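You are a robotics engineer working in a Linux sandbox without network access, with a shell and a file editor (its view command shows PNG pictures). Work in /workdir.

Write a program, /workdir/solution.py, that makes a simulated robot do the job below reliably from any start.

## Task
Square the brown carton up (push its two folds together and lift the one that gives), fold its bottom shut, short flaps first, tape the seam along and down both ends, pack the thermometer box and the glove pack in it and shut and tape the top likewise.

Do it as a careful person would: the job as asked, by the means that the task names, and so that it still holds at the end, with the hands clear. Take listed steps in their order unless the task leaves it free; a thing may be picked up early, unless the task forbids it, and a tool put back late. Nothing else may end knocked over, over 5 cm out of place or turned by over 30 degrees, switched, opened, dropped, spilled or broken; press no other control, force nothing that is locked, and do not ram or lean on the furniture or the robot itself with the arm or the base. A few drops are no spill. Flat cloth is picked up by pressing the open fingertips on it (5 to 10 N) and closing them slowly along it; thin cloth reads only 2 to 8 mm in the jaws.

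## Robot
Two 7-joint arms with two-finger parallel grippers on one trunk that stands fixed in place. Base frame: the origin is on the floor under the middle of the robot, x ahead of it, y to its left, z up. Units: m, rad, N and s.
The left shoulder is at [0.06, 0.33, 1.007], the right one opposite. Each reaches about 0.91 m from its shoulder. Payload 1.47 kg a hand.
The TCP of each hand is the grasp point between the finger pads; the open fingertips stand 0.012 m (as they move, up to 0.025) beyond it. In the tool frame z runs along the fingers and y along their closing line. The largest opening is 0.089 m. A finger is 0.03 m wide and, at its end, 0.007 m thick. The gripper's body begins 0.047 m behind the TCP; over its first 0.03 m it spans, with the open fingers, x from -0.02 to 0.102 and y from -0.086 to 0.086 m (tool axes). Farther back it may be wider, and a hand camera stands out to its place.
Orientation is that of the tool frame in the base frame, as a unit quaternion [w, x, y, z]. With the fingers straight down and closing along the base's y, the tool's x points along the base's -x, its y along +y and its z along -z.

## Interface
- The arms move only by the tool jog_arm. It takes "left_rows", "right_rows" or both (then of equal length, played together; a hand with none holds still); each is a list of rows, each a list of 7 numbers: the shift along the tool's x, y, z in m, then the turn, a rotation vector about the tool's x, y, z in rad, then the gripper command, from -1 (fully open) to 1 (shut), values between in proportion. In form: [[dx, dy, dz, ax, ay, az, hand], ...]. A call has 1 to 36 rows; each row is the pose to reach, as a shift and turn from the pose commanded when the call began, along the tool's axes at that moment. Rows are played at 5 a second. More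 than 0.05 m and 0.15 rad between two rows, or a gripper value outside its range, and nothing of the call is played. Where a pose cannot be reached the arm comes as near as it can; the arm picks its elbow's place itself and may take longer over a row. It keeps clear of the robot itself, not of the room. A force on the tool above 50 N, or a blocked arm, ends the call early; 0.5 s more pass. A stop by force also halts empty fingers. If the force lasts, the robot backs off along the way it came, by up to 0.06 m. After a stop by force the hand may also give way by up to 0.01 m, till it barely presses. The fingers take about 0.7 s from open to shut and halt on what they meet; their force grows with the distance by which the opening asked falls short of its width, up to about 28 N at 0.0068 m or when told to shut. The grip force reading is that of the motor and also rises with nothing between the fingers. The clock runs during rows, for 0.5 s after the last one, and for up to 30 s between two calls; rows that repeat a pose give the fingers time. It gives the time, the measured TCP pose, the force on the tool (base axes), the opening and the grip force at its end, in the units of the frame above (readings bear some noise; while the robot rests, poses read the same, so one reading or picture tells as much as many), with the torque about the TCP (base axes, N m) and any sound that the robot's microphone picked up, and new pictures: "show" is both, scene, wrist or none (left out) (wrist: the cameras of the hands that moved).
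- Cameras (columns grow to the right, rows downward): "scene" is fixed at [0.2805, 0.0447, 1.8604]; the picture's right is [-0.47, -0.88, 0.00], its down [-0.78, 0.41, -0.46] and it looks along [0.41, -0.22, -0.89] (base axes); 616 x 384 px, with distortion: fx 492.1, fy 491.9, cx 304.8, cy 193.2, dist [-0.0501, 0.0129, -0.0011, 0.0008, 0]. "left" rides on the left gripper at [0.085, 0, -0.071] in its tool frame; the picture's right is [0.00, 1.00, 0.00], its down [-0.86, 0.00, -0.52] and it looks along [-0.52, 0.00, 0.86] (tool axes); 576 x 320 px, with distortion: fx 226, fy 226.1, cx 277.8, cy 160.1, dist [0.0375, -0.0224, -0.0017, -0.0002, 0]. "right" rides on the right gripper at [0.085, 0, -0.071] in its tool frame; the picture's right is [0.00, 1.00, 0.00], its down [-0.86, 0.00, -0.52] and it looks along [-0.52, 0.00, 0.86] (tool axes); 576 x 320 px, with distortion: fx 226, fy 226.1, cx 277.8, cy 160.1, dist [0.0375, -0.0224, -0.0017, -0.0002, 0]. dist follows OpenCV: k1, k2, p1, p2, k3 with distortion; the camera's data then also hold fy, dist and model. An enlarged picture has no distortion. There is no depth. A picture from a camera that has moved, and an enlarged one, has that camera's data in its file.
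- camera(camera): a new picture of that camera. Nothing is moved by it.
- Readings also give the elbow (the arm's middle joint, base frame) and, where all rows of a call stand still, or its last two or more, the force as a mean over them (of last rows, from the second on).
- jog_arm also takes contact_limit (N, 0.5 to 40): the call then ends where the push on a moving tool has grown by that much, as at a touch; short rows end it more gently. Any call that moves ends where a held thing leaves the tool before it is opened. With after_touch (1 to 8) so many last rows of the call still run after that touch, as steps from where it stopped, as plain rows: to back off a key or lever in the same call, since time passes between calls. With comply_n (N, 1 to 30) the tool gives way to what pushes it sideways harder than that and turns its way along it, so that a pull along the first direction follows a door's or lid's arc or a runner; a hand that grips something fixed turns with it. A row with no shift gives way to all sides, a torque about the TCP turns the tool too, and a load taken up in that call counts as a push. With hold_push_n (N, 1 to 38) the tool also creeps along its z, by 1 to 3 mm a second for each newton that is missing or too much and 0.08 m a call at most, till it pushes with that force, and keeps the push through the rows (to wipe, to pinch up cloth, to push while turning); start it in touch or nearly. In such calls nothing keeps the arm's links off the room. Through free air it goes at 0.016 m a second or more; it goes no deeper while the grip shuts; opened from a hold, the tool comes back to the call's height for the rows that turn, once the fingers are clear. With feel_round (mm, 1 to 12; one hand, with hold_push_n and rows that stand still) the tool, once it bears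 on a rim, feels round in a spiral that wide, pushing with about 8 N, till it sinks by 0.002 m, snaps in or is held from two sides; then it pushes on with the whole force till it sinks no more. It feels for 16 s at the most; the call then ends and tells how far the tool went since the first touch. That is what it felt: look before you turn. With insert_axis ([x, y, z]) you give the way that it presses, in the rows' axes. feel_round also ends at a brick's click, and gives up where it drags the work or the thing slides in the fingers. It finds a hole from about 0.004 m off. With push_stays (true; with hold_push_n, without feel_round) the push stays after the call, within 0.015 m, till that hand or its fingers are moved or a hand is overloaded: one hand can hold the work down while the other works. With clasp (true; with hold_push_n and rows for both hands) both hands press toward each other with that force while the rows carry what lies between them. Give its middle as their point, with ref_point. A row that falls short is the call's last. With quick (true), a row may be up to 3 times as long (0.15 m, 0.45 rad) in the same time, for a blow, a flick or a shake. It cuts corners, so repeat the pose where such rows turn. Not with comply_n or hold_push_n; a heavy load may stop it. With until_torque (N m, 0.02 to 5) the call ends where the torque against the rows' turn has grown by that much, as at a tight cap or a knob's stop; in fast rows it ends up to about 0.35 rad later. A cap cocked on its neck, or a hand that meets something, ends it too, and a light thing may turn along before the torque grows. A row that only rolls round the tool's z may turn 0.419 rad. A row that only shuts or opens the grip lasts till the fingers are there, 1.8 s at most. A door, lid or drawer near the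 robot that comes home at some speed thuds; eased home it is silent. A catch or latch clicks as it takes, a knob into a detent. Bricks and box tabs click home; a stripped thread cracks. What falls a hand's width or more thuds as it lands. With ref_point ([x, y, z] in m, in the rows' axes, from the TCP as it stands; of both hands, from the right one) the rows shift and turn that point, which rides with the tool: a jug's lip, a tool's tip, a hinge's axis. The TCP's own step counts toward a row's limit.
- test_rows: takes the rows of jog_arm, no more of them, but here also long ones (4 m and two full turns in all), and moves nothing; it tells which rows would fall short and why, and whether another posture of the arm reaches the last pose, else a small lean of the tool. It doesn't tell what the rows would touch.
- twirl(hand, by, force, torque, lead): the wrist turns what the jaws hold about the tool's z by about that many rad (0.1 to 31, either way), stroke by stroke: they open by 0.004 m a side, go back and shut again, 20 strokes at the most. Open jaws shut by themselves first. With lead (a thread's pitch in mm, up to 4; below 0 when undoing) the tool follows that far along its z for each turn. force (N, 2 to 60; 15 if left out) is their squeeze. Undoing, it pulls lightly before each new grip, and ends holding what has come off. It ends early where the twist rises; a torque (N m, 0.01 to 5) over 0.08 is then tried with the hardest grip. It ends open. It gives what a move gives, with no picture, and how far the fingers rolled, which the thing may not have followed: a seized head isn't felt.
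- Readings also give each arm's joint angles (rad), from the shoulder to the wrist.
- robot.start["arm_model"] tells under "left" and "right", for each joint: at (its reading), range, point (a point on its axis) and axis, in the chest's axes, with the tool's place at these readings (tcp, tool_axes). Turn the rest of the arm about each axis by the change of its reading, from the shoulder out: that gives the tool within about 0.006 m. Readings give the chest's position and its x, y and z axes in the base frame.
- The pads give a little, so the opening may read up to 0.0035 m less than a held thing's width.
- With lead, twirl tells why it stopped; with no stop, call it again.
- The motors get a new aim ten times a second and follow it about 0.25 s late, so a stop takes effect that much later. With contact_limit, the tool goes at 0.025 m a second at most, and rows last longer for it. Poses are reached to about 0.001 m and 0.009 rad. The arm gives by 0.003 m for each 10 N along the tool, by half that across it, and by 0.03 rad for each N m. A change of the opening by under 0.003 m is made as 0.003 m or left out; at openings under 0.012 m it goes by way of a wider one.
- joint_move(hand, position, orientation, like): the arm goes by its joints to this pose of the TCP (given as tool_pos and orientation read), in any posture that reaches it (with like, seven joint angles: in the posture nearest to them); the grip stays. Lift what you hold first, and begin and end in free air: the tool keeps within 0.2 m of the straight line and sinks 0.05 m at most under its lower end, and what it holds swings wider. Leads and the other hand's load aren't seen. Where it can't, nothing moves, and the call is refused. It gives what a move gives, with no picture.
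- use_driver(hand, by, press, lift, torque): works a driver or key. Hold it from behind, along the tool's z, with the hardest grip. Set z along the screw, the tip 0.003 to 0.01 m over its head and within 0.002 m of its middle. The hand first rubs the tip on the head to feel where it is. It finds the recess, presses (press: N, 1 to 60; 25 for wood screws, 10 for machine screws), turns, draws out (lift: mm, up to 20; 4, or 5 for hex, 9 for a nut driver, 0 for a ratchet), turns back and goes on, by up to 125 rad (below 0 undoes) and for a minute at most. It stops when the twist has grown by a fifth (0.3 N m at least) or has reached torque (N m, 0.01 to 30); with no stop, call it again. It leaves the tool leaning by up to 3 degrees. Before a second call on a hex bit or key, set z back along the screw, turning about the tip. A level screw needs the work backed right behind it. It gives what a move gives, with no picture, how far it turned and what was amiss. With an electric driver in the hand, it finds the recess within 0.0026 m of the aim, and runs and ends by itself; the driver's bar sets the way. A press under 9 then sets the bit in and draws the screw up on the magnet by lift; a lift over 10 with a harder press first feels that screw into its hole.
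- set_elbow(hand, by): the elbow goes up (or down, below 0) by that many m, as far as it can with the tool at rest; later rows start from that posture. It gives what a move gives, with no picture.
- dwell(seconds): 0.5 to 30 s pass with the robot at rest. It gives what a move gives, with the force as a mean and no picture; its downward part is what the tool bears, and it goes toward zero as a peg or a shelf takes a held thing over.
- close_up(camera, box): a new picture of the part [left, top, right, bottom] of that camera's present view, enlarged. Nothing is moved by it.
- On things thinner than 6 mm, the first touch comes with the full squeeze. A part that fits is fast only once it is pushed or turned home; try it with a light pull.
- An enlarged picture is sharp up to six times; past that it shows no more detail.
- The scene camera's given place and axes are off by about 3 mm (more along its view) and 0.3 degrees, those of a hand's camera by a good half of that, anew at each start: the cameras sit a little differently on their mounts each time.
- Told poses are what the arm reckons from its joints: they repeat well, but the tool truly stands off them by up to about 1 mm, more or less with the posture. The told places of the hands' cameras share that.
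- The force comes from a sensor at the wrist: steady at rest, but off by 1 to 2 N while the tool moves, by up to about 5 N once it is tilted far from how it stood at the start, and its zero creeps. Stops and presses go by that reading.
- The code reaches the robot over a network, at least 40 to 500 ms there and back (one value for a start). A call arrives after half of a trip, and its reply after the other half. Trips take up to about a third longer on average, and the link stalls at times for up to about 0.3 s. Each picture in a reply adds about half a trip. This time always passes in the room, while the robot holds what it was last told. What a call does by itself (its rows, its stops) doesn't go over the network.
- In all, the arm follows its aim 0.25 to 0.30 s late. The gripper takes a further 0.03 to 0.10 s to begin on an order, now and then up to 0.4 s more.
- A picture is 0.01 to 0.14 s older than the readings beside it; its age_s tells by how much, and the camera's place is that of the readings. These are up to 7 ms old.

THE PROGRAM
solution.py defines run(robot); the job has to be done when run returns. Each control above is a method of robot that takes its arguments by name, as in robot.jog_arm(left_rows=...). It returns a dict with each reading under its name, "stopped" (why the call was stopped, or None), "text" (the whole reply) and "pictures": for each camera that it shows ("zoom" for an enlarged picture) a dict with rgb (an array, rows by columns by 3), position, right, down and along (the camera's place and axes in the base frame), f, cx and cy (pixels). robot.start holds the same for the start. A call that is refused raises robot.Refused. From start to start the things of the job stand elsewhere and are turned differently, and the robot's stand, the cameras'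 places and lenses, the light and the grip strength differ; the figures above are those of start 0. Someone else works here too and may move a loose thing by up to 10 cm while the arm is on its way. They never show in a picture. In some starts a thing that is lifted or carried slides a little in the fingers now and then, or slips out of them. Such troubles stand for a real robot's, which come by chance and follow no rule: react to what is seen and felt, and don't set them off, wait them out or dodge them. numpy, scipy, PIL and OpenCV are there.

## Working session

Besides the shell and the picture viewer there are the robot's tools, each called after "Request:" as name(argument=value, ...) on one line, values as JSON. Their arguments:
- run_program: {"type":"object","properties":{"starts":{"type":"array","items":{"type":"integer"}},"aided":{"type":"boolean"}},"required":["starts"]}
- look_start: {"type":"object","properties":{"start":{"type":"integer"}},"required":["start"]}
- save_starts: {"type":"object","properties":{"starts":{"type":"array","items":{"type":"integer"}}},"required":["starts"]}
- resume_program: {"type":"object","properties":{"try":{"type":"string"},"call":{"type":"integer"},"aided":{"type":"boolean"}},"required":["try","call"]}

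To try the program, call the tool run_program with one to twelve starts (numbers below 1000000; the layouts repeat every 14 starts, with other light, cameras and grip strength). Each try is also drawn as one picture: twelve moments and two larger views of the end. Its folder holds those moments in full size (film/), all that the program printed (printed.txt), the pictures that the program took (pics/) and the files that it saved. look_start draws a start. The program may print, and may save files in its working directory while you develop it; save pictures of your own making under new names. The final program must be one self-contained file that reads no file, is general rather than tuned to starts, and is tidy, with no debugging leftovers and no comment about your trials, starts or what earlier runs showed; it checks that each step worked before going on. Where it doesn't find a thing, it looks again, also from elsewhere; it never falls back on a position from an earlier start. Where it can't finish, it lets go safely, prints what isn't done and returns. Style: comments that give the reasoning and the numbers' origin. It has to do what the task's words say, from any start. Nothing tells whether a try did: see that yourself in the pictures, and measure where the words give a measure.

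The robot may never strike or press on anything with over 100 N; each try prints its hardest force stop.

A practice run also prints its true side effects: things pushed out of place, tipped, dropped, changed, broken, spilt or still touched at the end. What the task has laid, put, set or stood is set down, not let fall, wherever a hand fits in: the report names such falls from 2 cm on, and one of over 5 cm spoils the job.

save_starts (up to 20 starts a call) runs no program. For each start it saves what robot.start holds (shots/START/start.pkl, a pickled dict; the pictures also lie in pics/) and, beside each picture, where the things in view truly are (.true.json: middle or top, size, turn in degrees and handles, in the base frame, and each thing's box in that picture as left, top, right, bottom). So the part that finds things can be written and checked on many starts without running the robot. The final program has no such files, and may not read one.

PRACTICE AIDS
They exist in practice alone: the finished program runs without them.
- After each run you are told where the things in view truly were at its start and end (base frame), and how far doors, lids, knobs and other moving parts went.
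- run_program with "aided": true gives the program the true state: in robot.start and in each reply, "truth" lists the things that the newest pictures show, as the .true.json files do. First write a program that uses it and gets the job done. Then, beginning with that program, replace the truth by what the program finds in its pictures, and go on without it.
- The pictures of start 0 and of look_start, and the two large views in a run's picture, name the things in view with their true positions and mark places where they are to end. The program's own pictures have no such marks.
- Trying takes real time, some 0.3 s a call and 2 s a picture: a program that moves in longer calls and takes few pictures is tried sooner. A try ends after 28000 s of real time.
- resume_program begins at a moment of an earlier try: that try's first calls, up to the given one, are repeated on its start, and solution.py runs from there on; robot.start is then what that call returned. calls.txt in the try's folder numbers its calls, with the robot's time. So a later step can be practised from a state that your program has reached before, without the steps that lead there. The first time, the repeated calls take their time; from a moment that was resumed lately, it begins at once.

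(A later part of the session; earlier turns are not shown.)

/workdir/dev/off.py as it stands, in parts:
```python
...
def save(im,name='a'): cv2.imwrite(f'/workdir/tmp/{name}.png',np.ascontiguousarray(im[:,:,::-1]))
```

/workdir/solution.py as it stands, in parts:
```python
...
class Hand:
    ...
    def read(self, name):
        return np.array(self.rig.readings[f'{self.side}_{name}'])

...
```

View /workdir/tmp/chk_a.png

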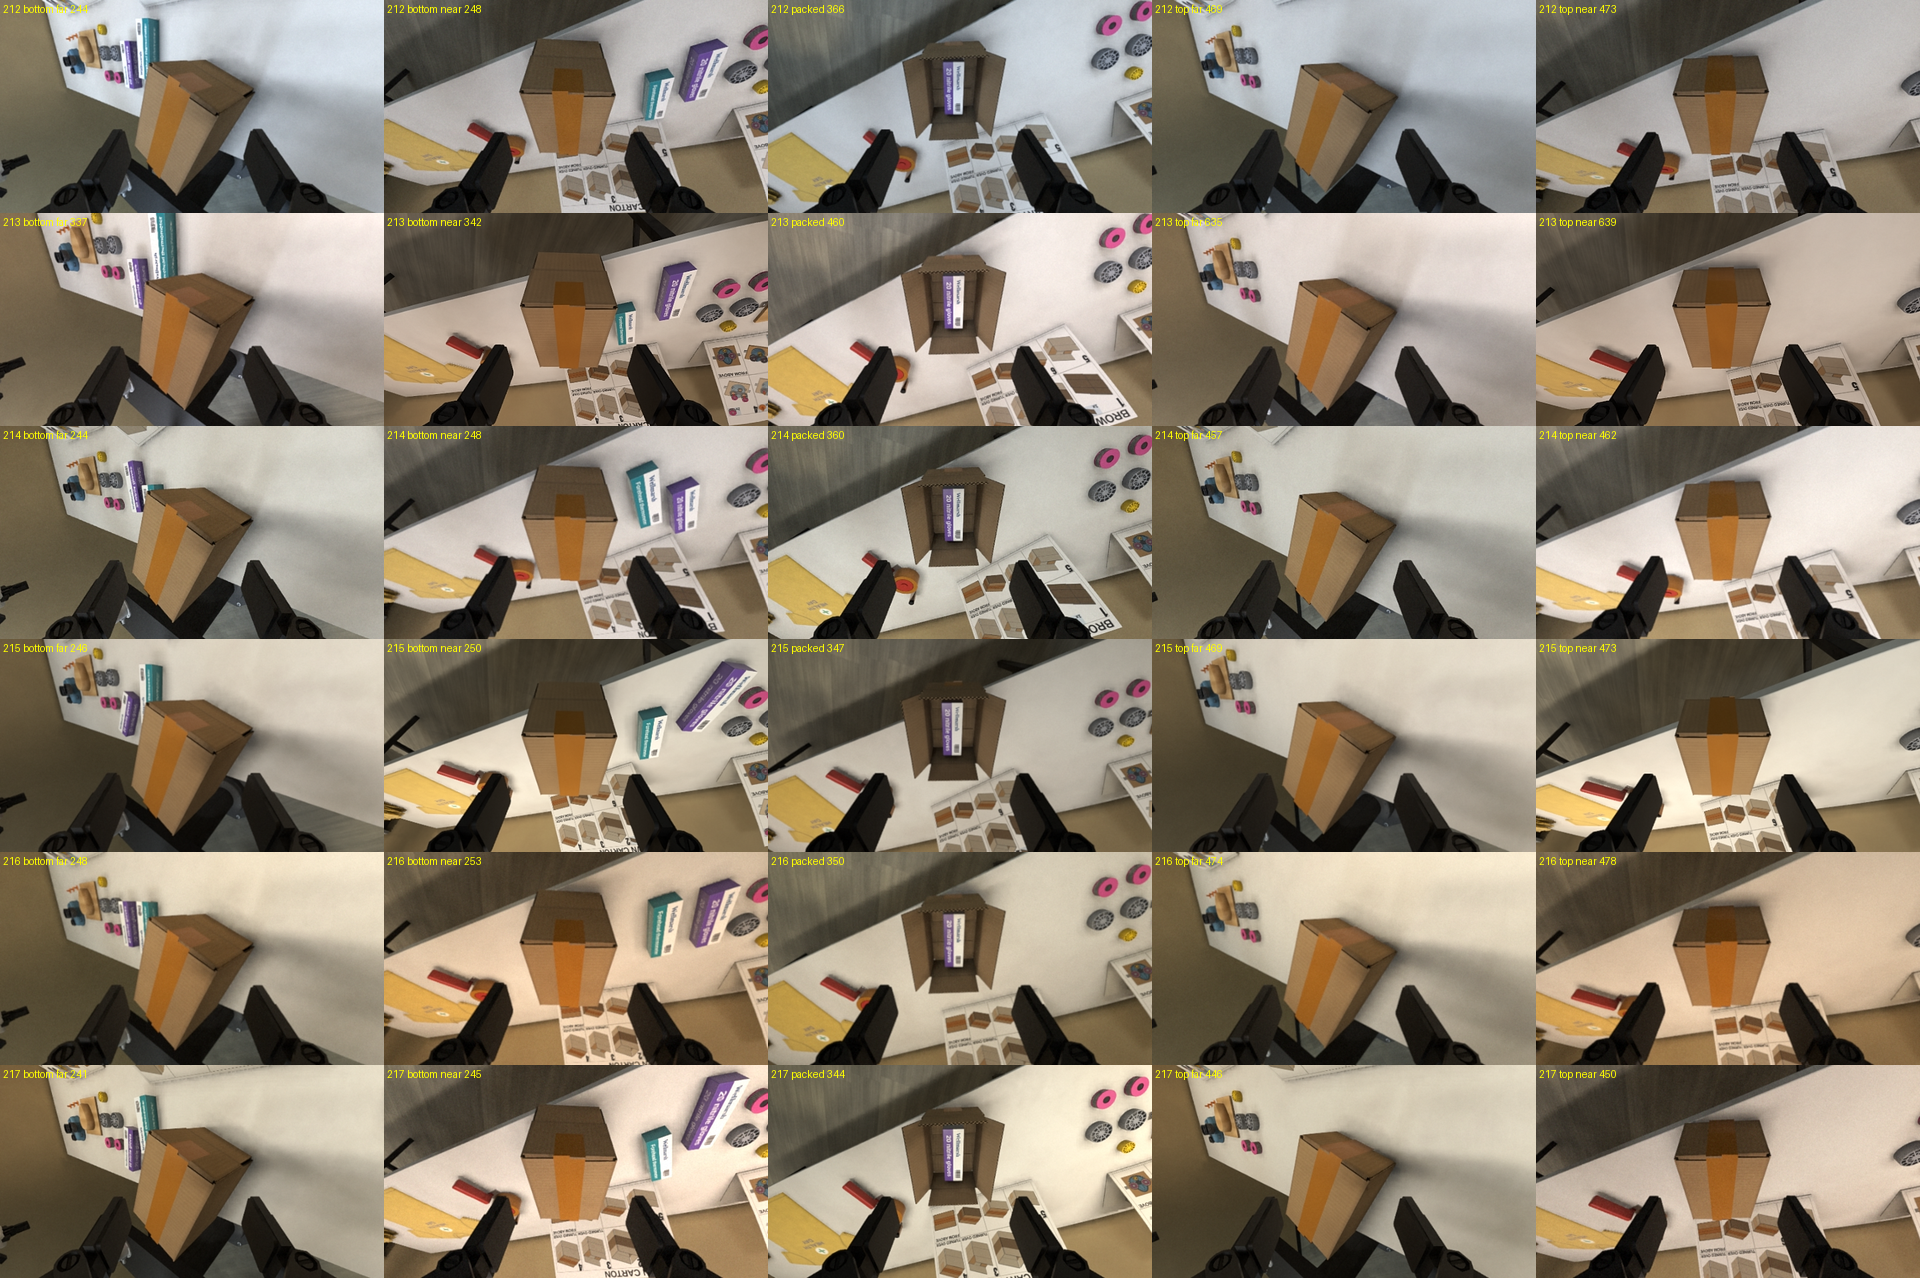

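View /workdir/tmp/chk_b.png

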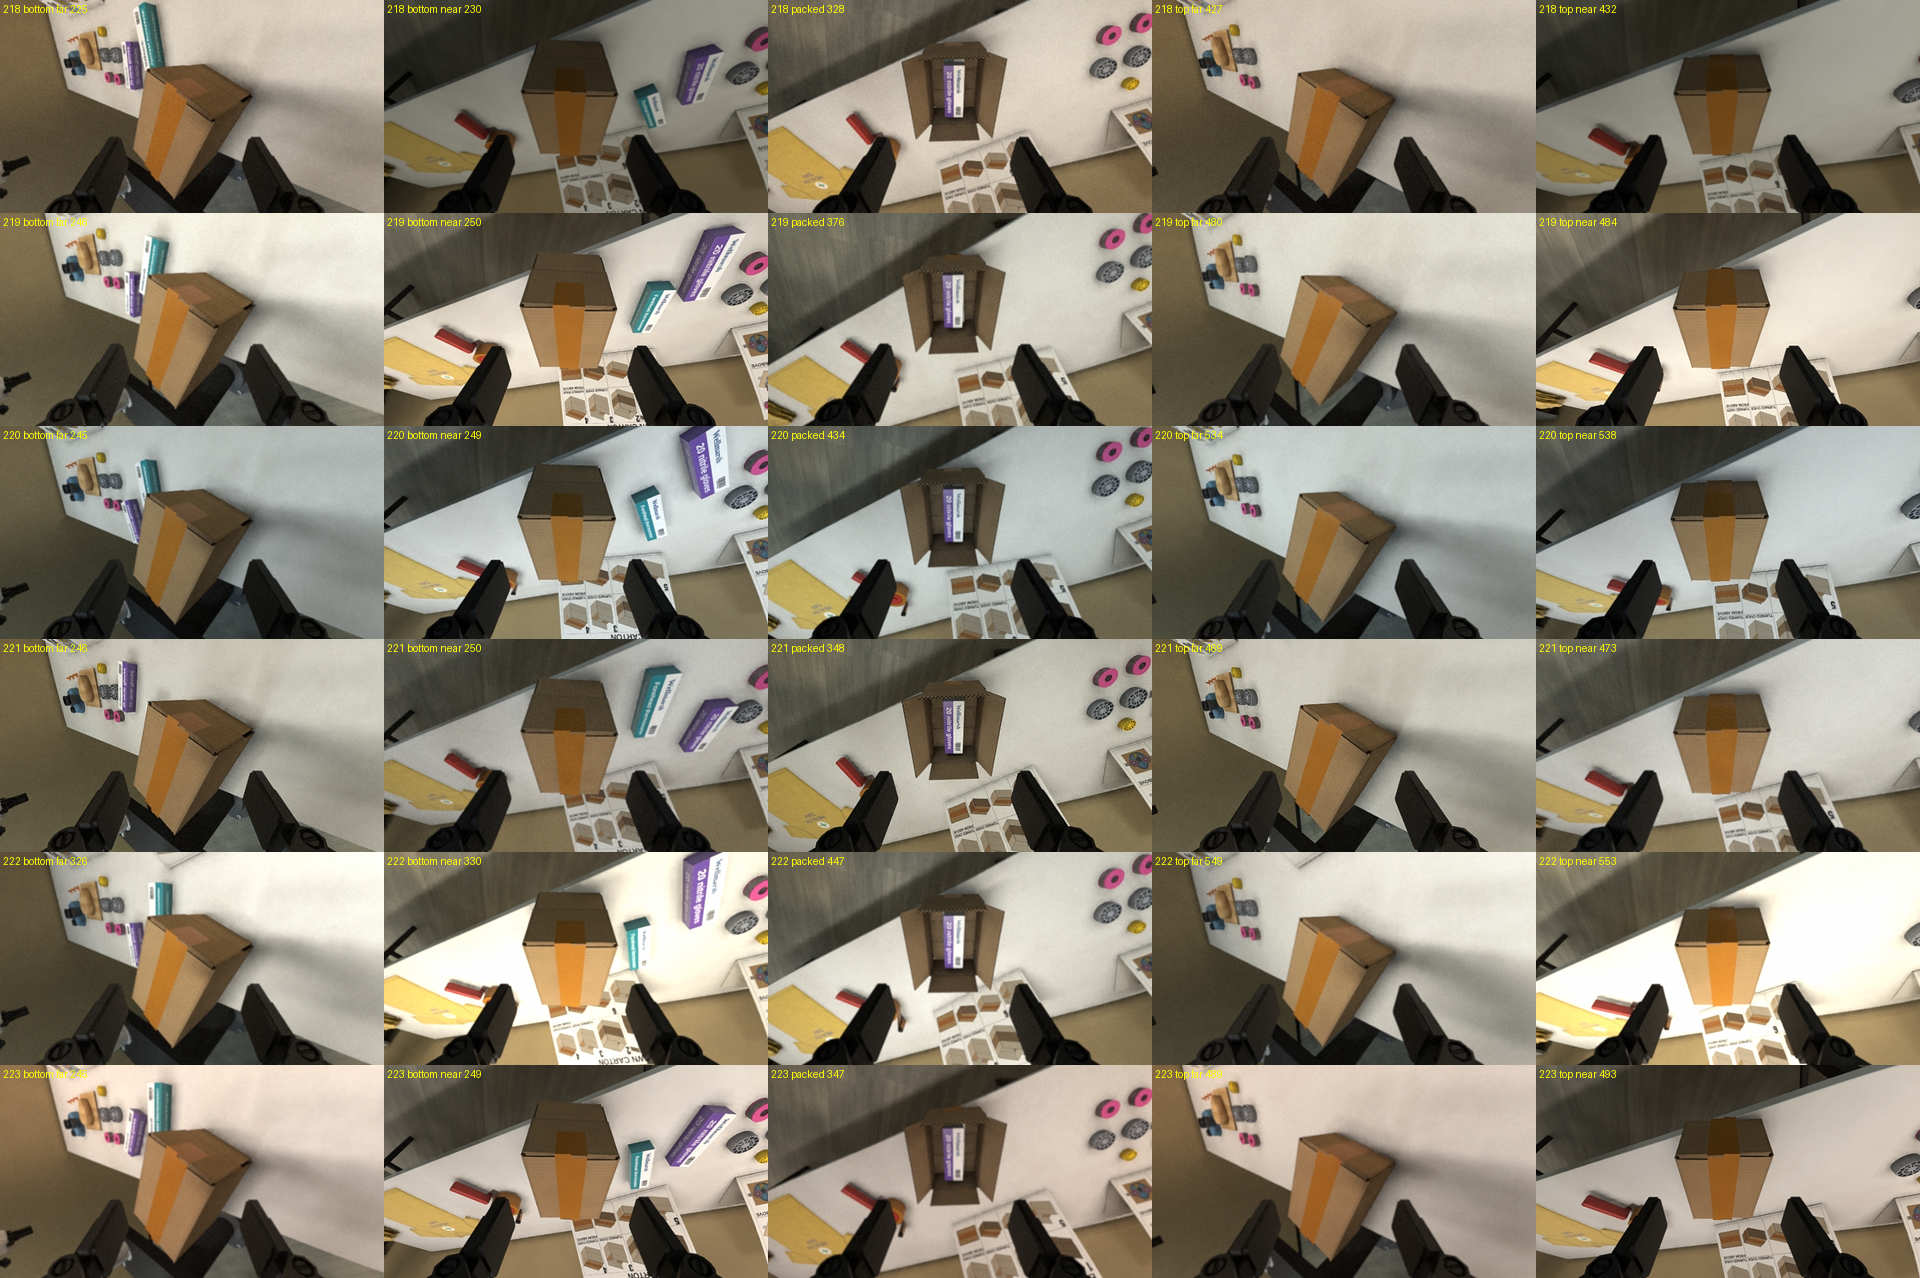

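```bash
cd /workdir; cat > dev/check2.py <<'EOF'
import sys, glob, os, json, numpy as np
from PIL import Image, ImageDraw
ns = {}; exec(open('/workdir/tmp/final_v2.py').read(), ns)
run, out, starts = sys.argv[1], sys.argv[2], sys.argv[3:]
W, H = 320, 200
sheet = Image.new('RGB', (6 * W, (len(starts) + 1) // 2 * H))
for r, s in enumerate(starts):
    pics = [p for p in sorted(glob.glob(f'runs/{run}_start{s}/pics/*.png')) if not os.path.basename(p).startswith('000')]
    lefts = [i for i, p in enumerate(pics) if 'left' in p]
    i = max(k for k in range(lefts[-2]) if 'right' in pics[k])
    film = sorted(glob.glob(f'runs/{run}_start{s}/film/*.png'))
    ims = [Image.open(pics[i]).crop((130, 20, 430, 230)), Image.open(film[0]), Image.open(film[-1])]
    for c, (im, label) in enumerate(zip(ims, ('first pack', 'start', 'end'))):
        im = im.convert('RGB').resize((W, H), Image.LANCZOS)
        ImageDraw.Draw(im).text((3, 14), f'{s} {label}', fill=(255, 0, 0))
        sheet.paste(im, ((c + 3 * (r % 2)) * W, r // 2 * H))
sheet.save(out)
EOF
python3 dev/check2.py 091 tmp/chk_c.png $(seq 212 223); grep -n "Where it\|start [0-9]\|trial\|earlier\|debug\|TODO" solution.py; awk 'length>120' solution.py | wc -l; wc -l solution.py
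```

```text
0
1558 solution.py
```

View /workdir/tmp/chk_c.png

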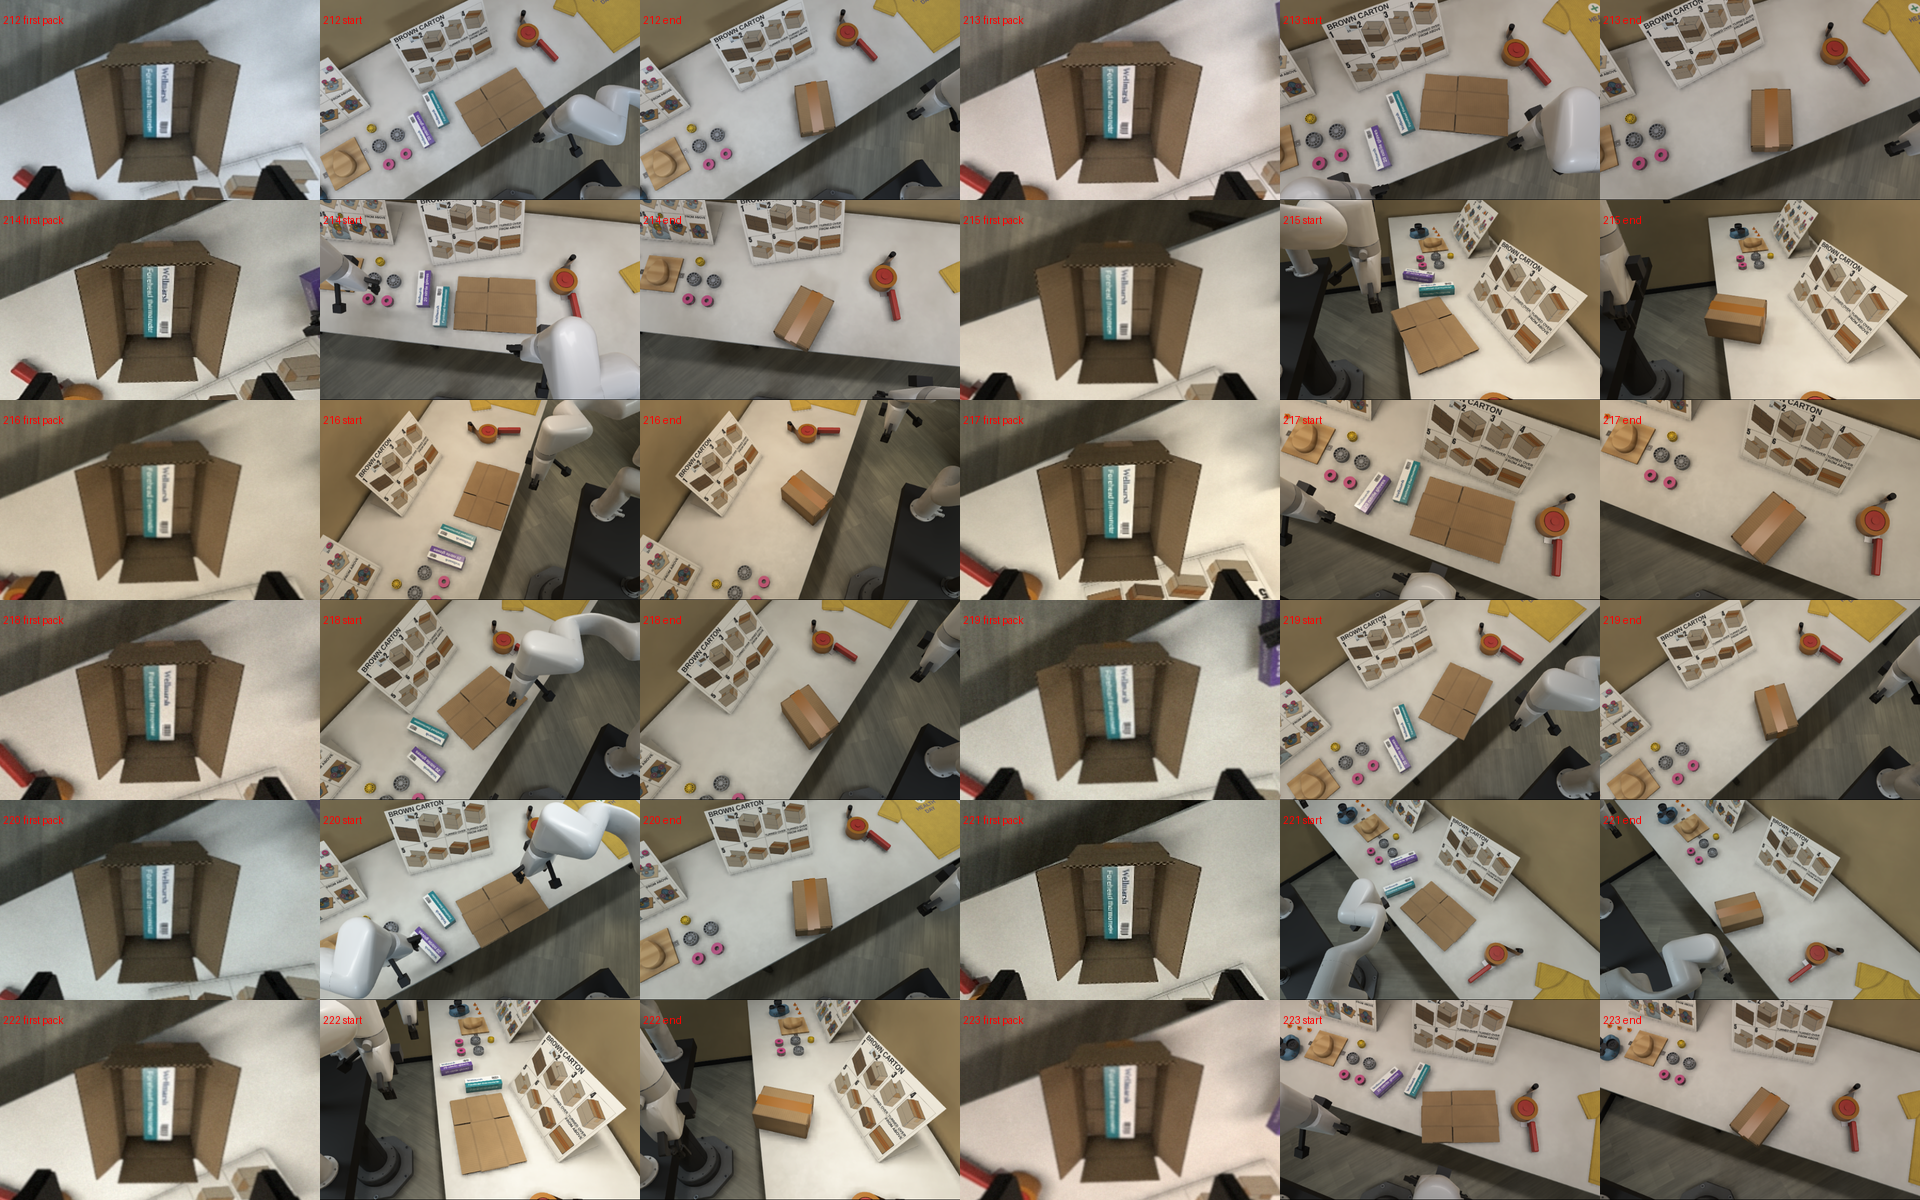

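```bash
cd /workdir; ls runs/091_start213/pics | grep png | tr '\n' ' '; echo; sed -n 150,215p runs/091_start213/calls.txt | tr '\n' ';'; echo; python3 - <<'EOF'
import glob, os
from PIL import Image, ImageDraw
pics = [p for p in sorted(glob.glob('runs/091_start213/pics/*.png')) if 170 < int(os.path.basename(p)[:3]) < 300]
W,H=480,267
sheet = Image.new('RGB', (4*W, (len(pics)+3)//4*H))
for k,p in enumerate(pics):
    im = Image.open(p).convert('RGB').resize((W,H)); ImageDraw.Draw(im).text((3,3), os.path.basename(p), fill=(255,255,0)); sheet.paste(im,(k%4*W,k//4*H))
sheet.save('tmp/chk_213.png')
EOF
```

```text
000_left.png 000_right.png 000_scene.png 005_right.png 007_right.png 014_scene.png 019_right.png 027_scene.png 032_right.png 038_scene.png 043_right.png 073_right.png 091_right.png 114_right.png 137_right.png 159_right.png 161_right.png 202_right.png 205_right.png 212_right.png 214_right.png 227_right.png 242_right.png 261_scene.png 279_right.png 282_right.png 288_right.png 291_right.png 335_right.png 337_right.png 342_left.png 345_right.png 368_right.png 390_right.png 392_right.png 405_left.png 408_left.png 414_left.png 417_right.png 420_left.png 431_right.png 433_right.png 437_left.png 440_left.png 445_left.png 447_right.png 451_left.png 460_right.png 462_right.png 499_right.png 502_right.png 516_right.png 531_right.png 546_right.png 549_right.png 562_right.png 577_right.png 580_right.png 586_right.png 588_right.png 632_right.png 635_right.png 639_left.png 
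150 383.4 s jog_arm;151 385.8 s joint_move;152 387.1 s joint_move;153 388.7 s joint_move;154 390.2 s jog_arm;155 393.4 s jog_arm;156 394.9 s jog_arm;157 396.5 s jog_arm;158 398.0 s jog_arm;159 399.4 s jog_arm;160 400.7 s jog_arm;161 403.2 s jog_arm;162 405.4 s jog_arm;163 408.1 s joint_move;164 408.3 s camera;165 411.2 s jog_arm;166 417.0 s joint_move;167 417.2 s camera;168 419.4 s jog_arm;169 423.3 s jog_arm;170 425.2 s jog_arm;171 427.4 s jog_arm;172 433.6 s jog_arm;173 433.8 s camera;174 436.6 s jog_arm;175 436.8 s camera;176 438.8 s jog_arm;177 440.6 s jog_arm;178 442.3 s jog_arm;179 444.1 s jog_arm;180 445.8 s jog_arm;181 447.6 s jog_arm;182 449.1 s jog_arm;183 455.9 s joint_move;184 457.2 s jog_arm;185 459.4 s jog_arm;186 464.9 s joint_move;187 465.1 s camera;188 468.8 s jog_arm;189 474.3 s joint_move;190 475.8 s jog_arm;191 480.2 s jog_arm;192 487.1 s joint_move;193 488.6 s jog_arm;194 491.8 s jog_arm;195 493.5 s jog_arm;196 495.0 s jog_arm;197 496.4 s jog_arm;198 498.9 s jog_arm;199 501.1 s jog_arm;200 503.3 s joint_move;201 503.5 s camera;202 506.4 s jog_arm;203 512.0 s joint_move;204 518.4 s jog_arm;205 520.0 s jog_arm;206 521.5 s jog_arm;207 523.1 s jog_arm;208 524.4 s jog_arm;209 525.8 s jog_arm;210 527.1 s jog_arm;211 528.5 s jog_arm;212 529.8 s jog_arm;213 537.7 s jog_arm;214 544.3 s jog_arm;215 545.5 s jog_arm;
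```

View /workdir/tmp/chk_213.png

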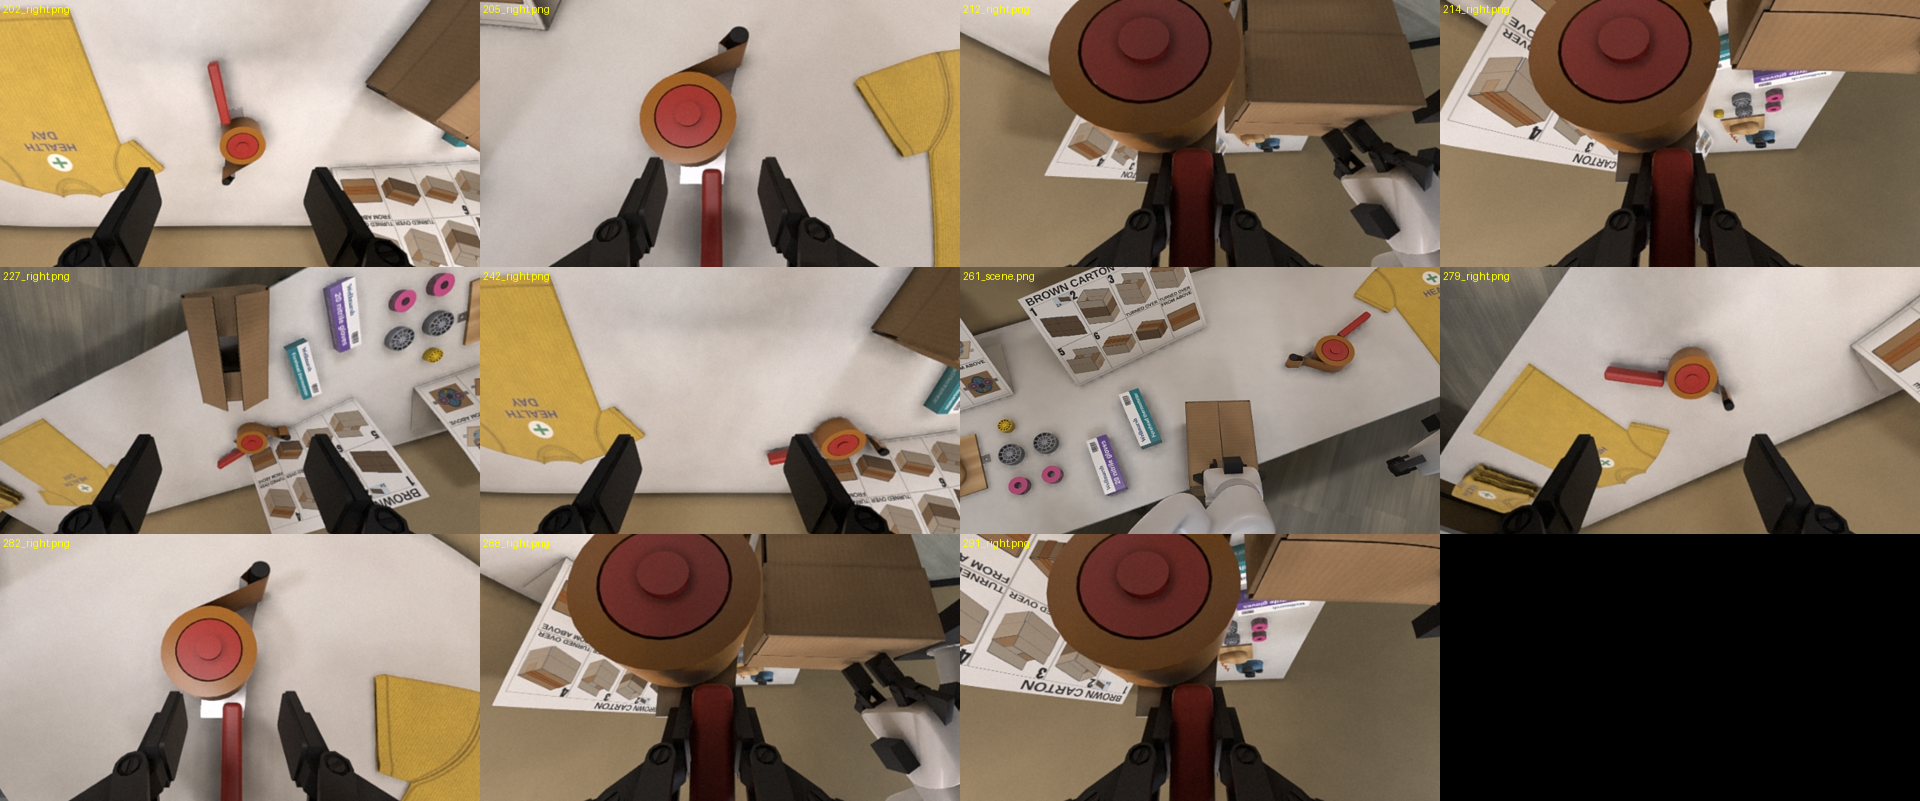

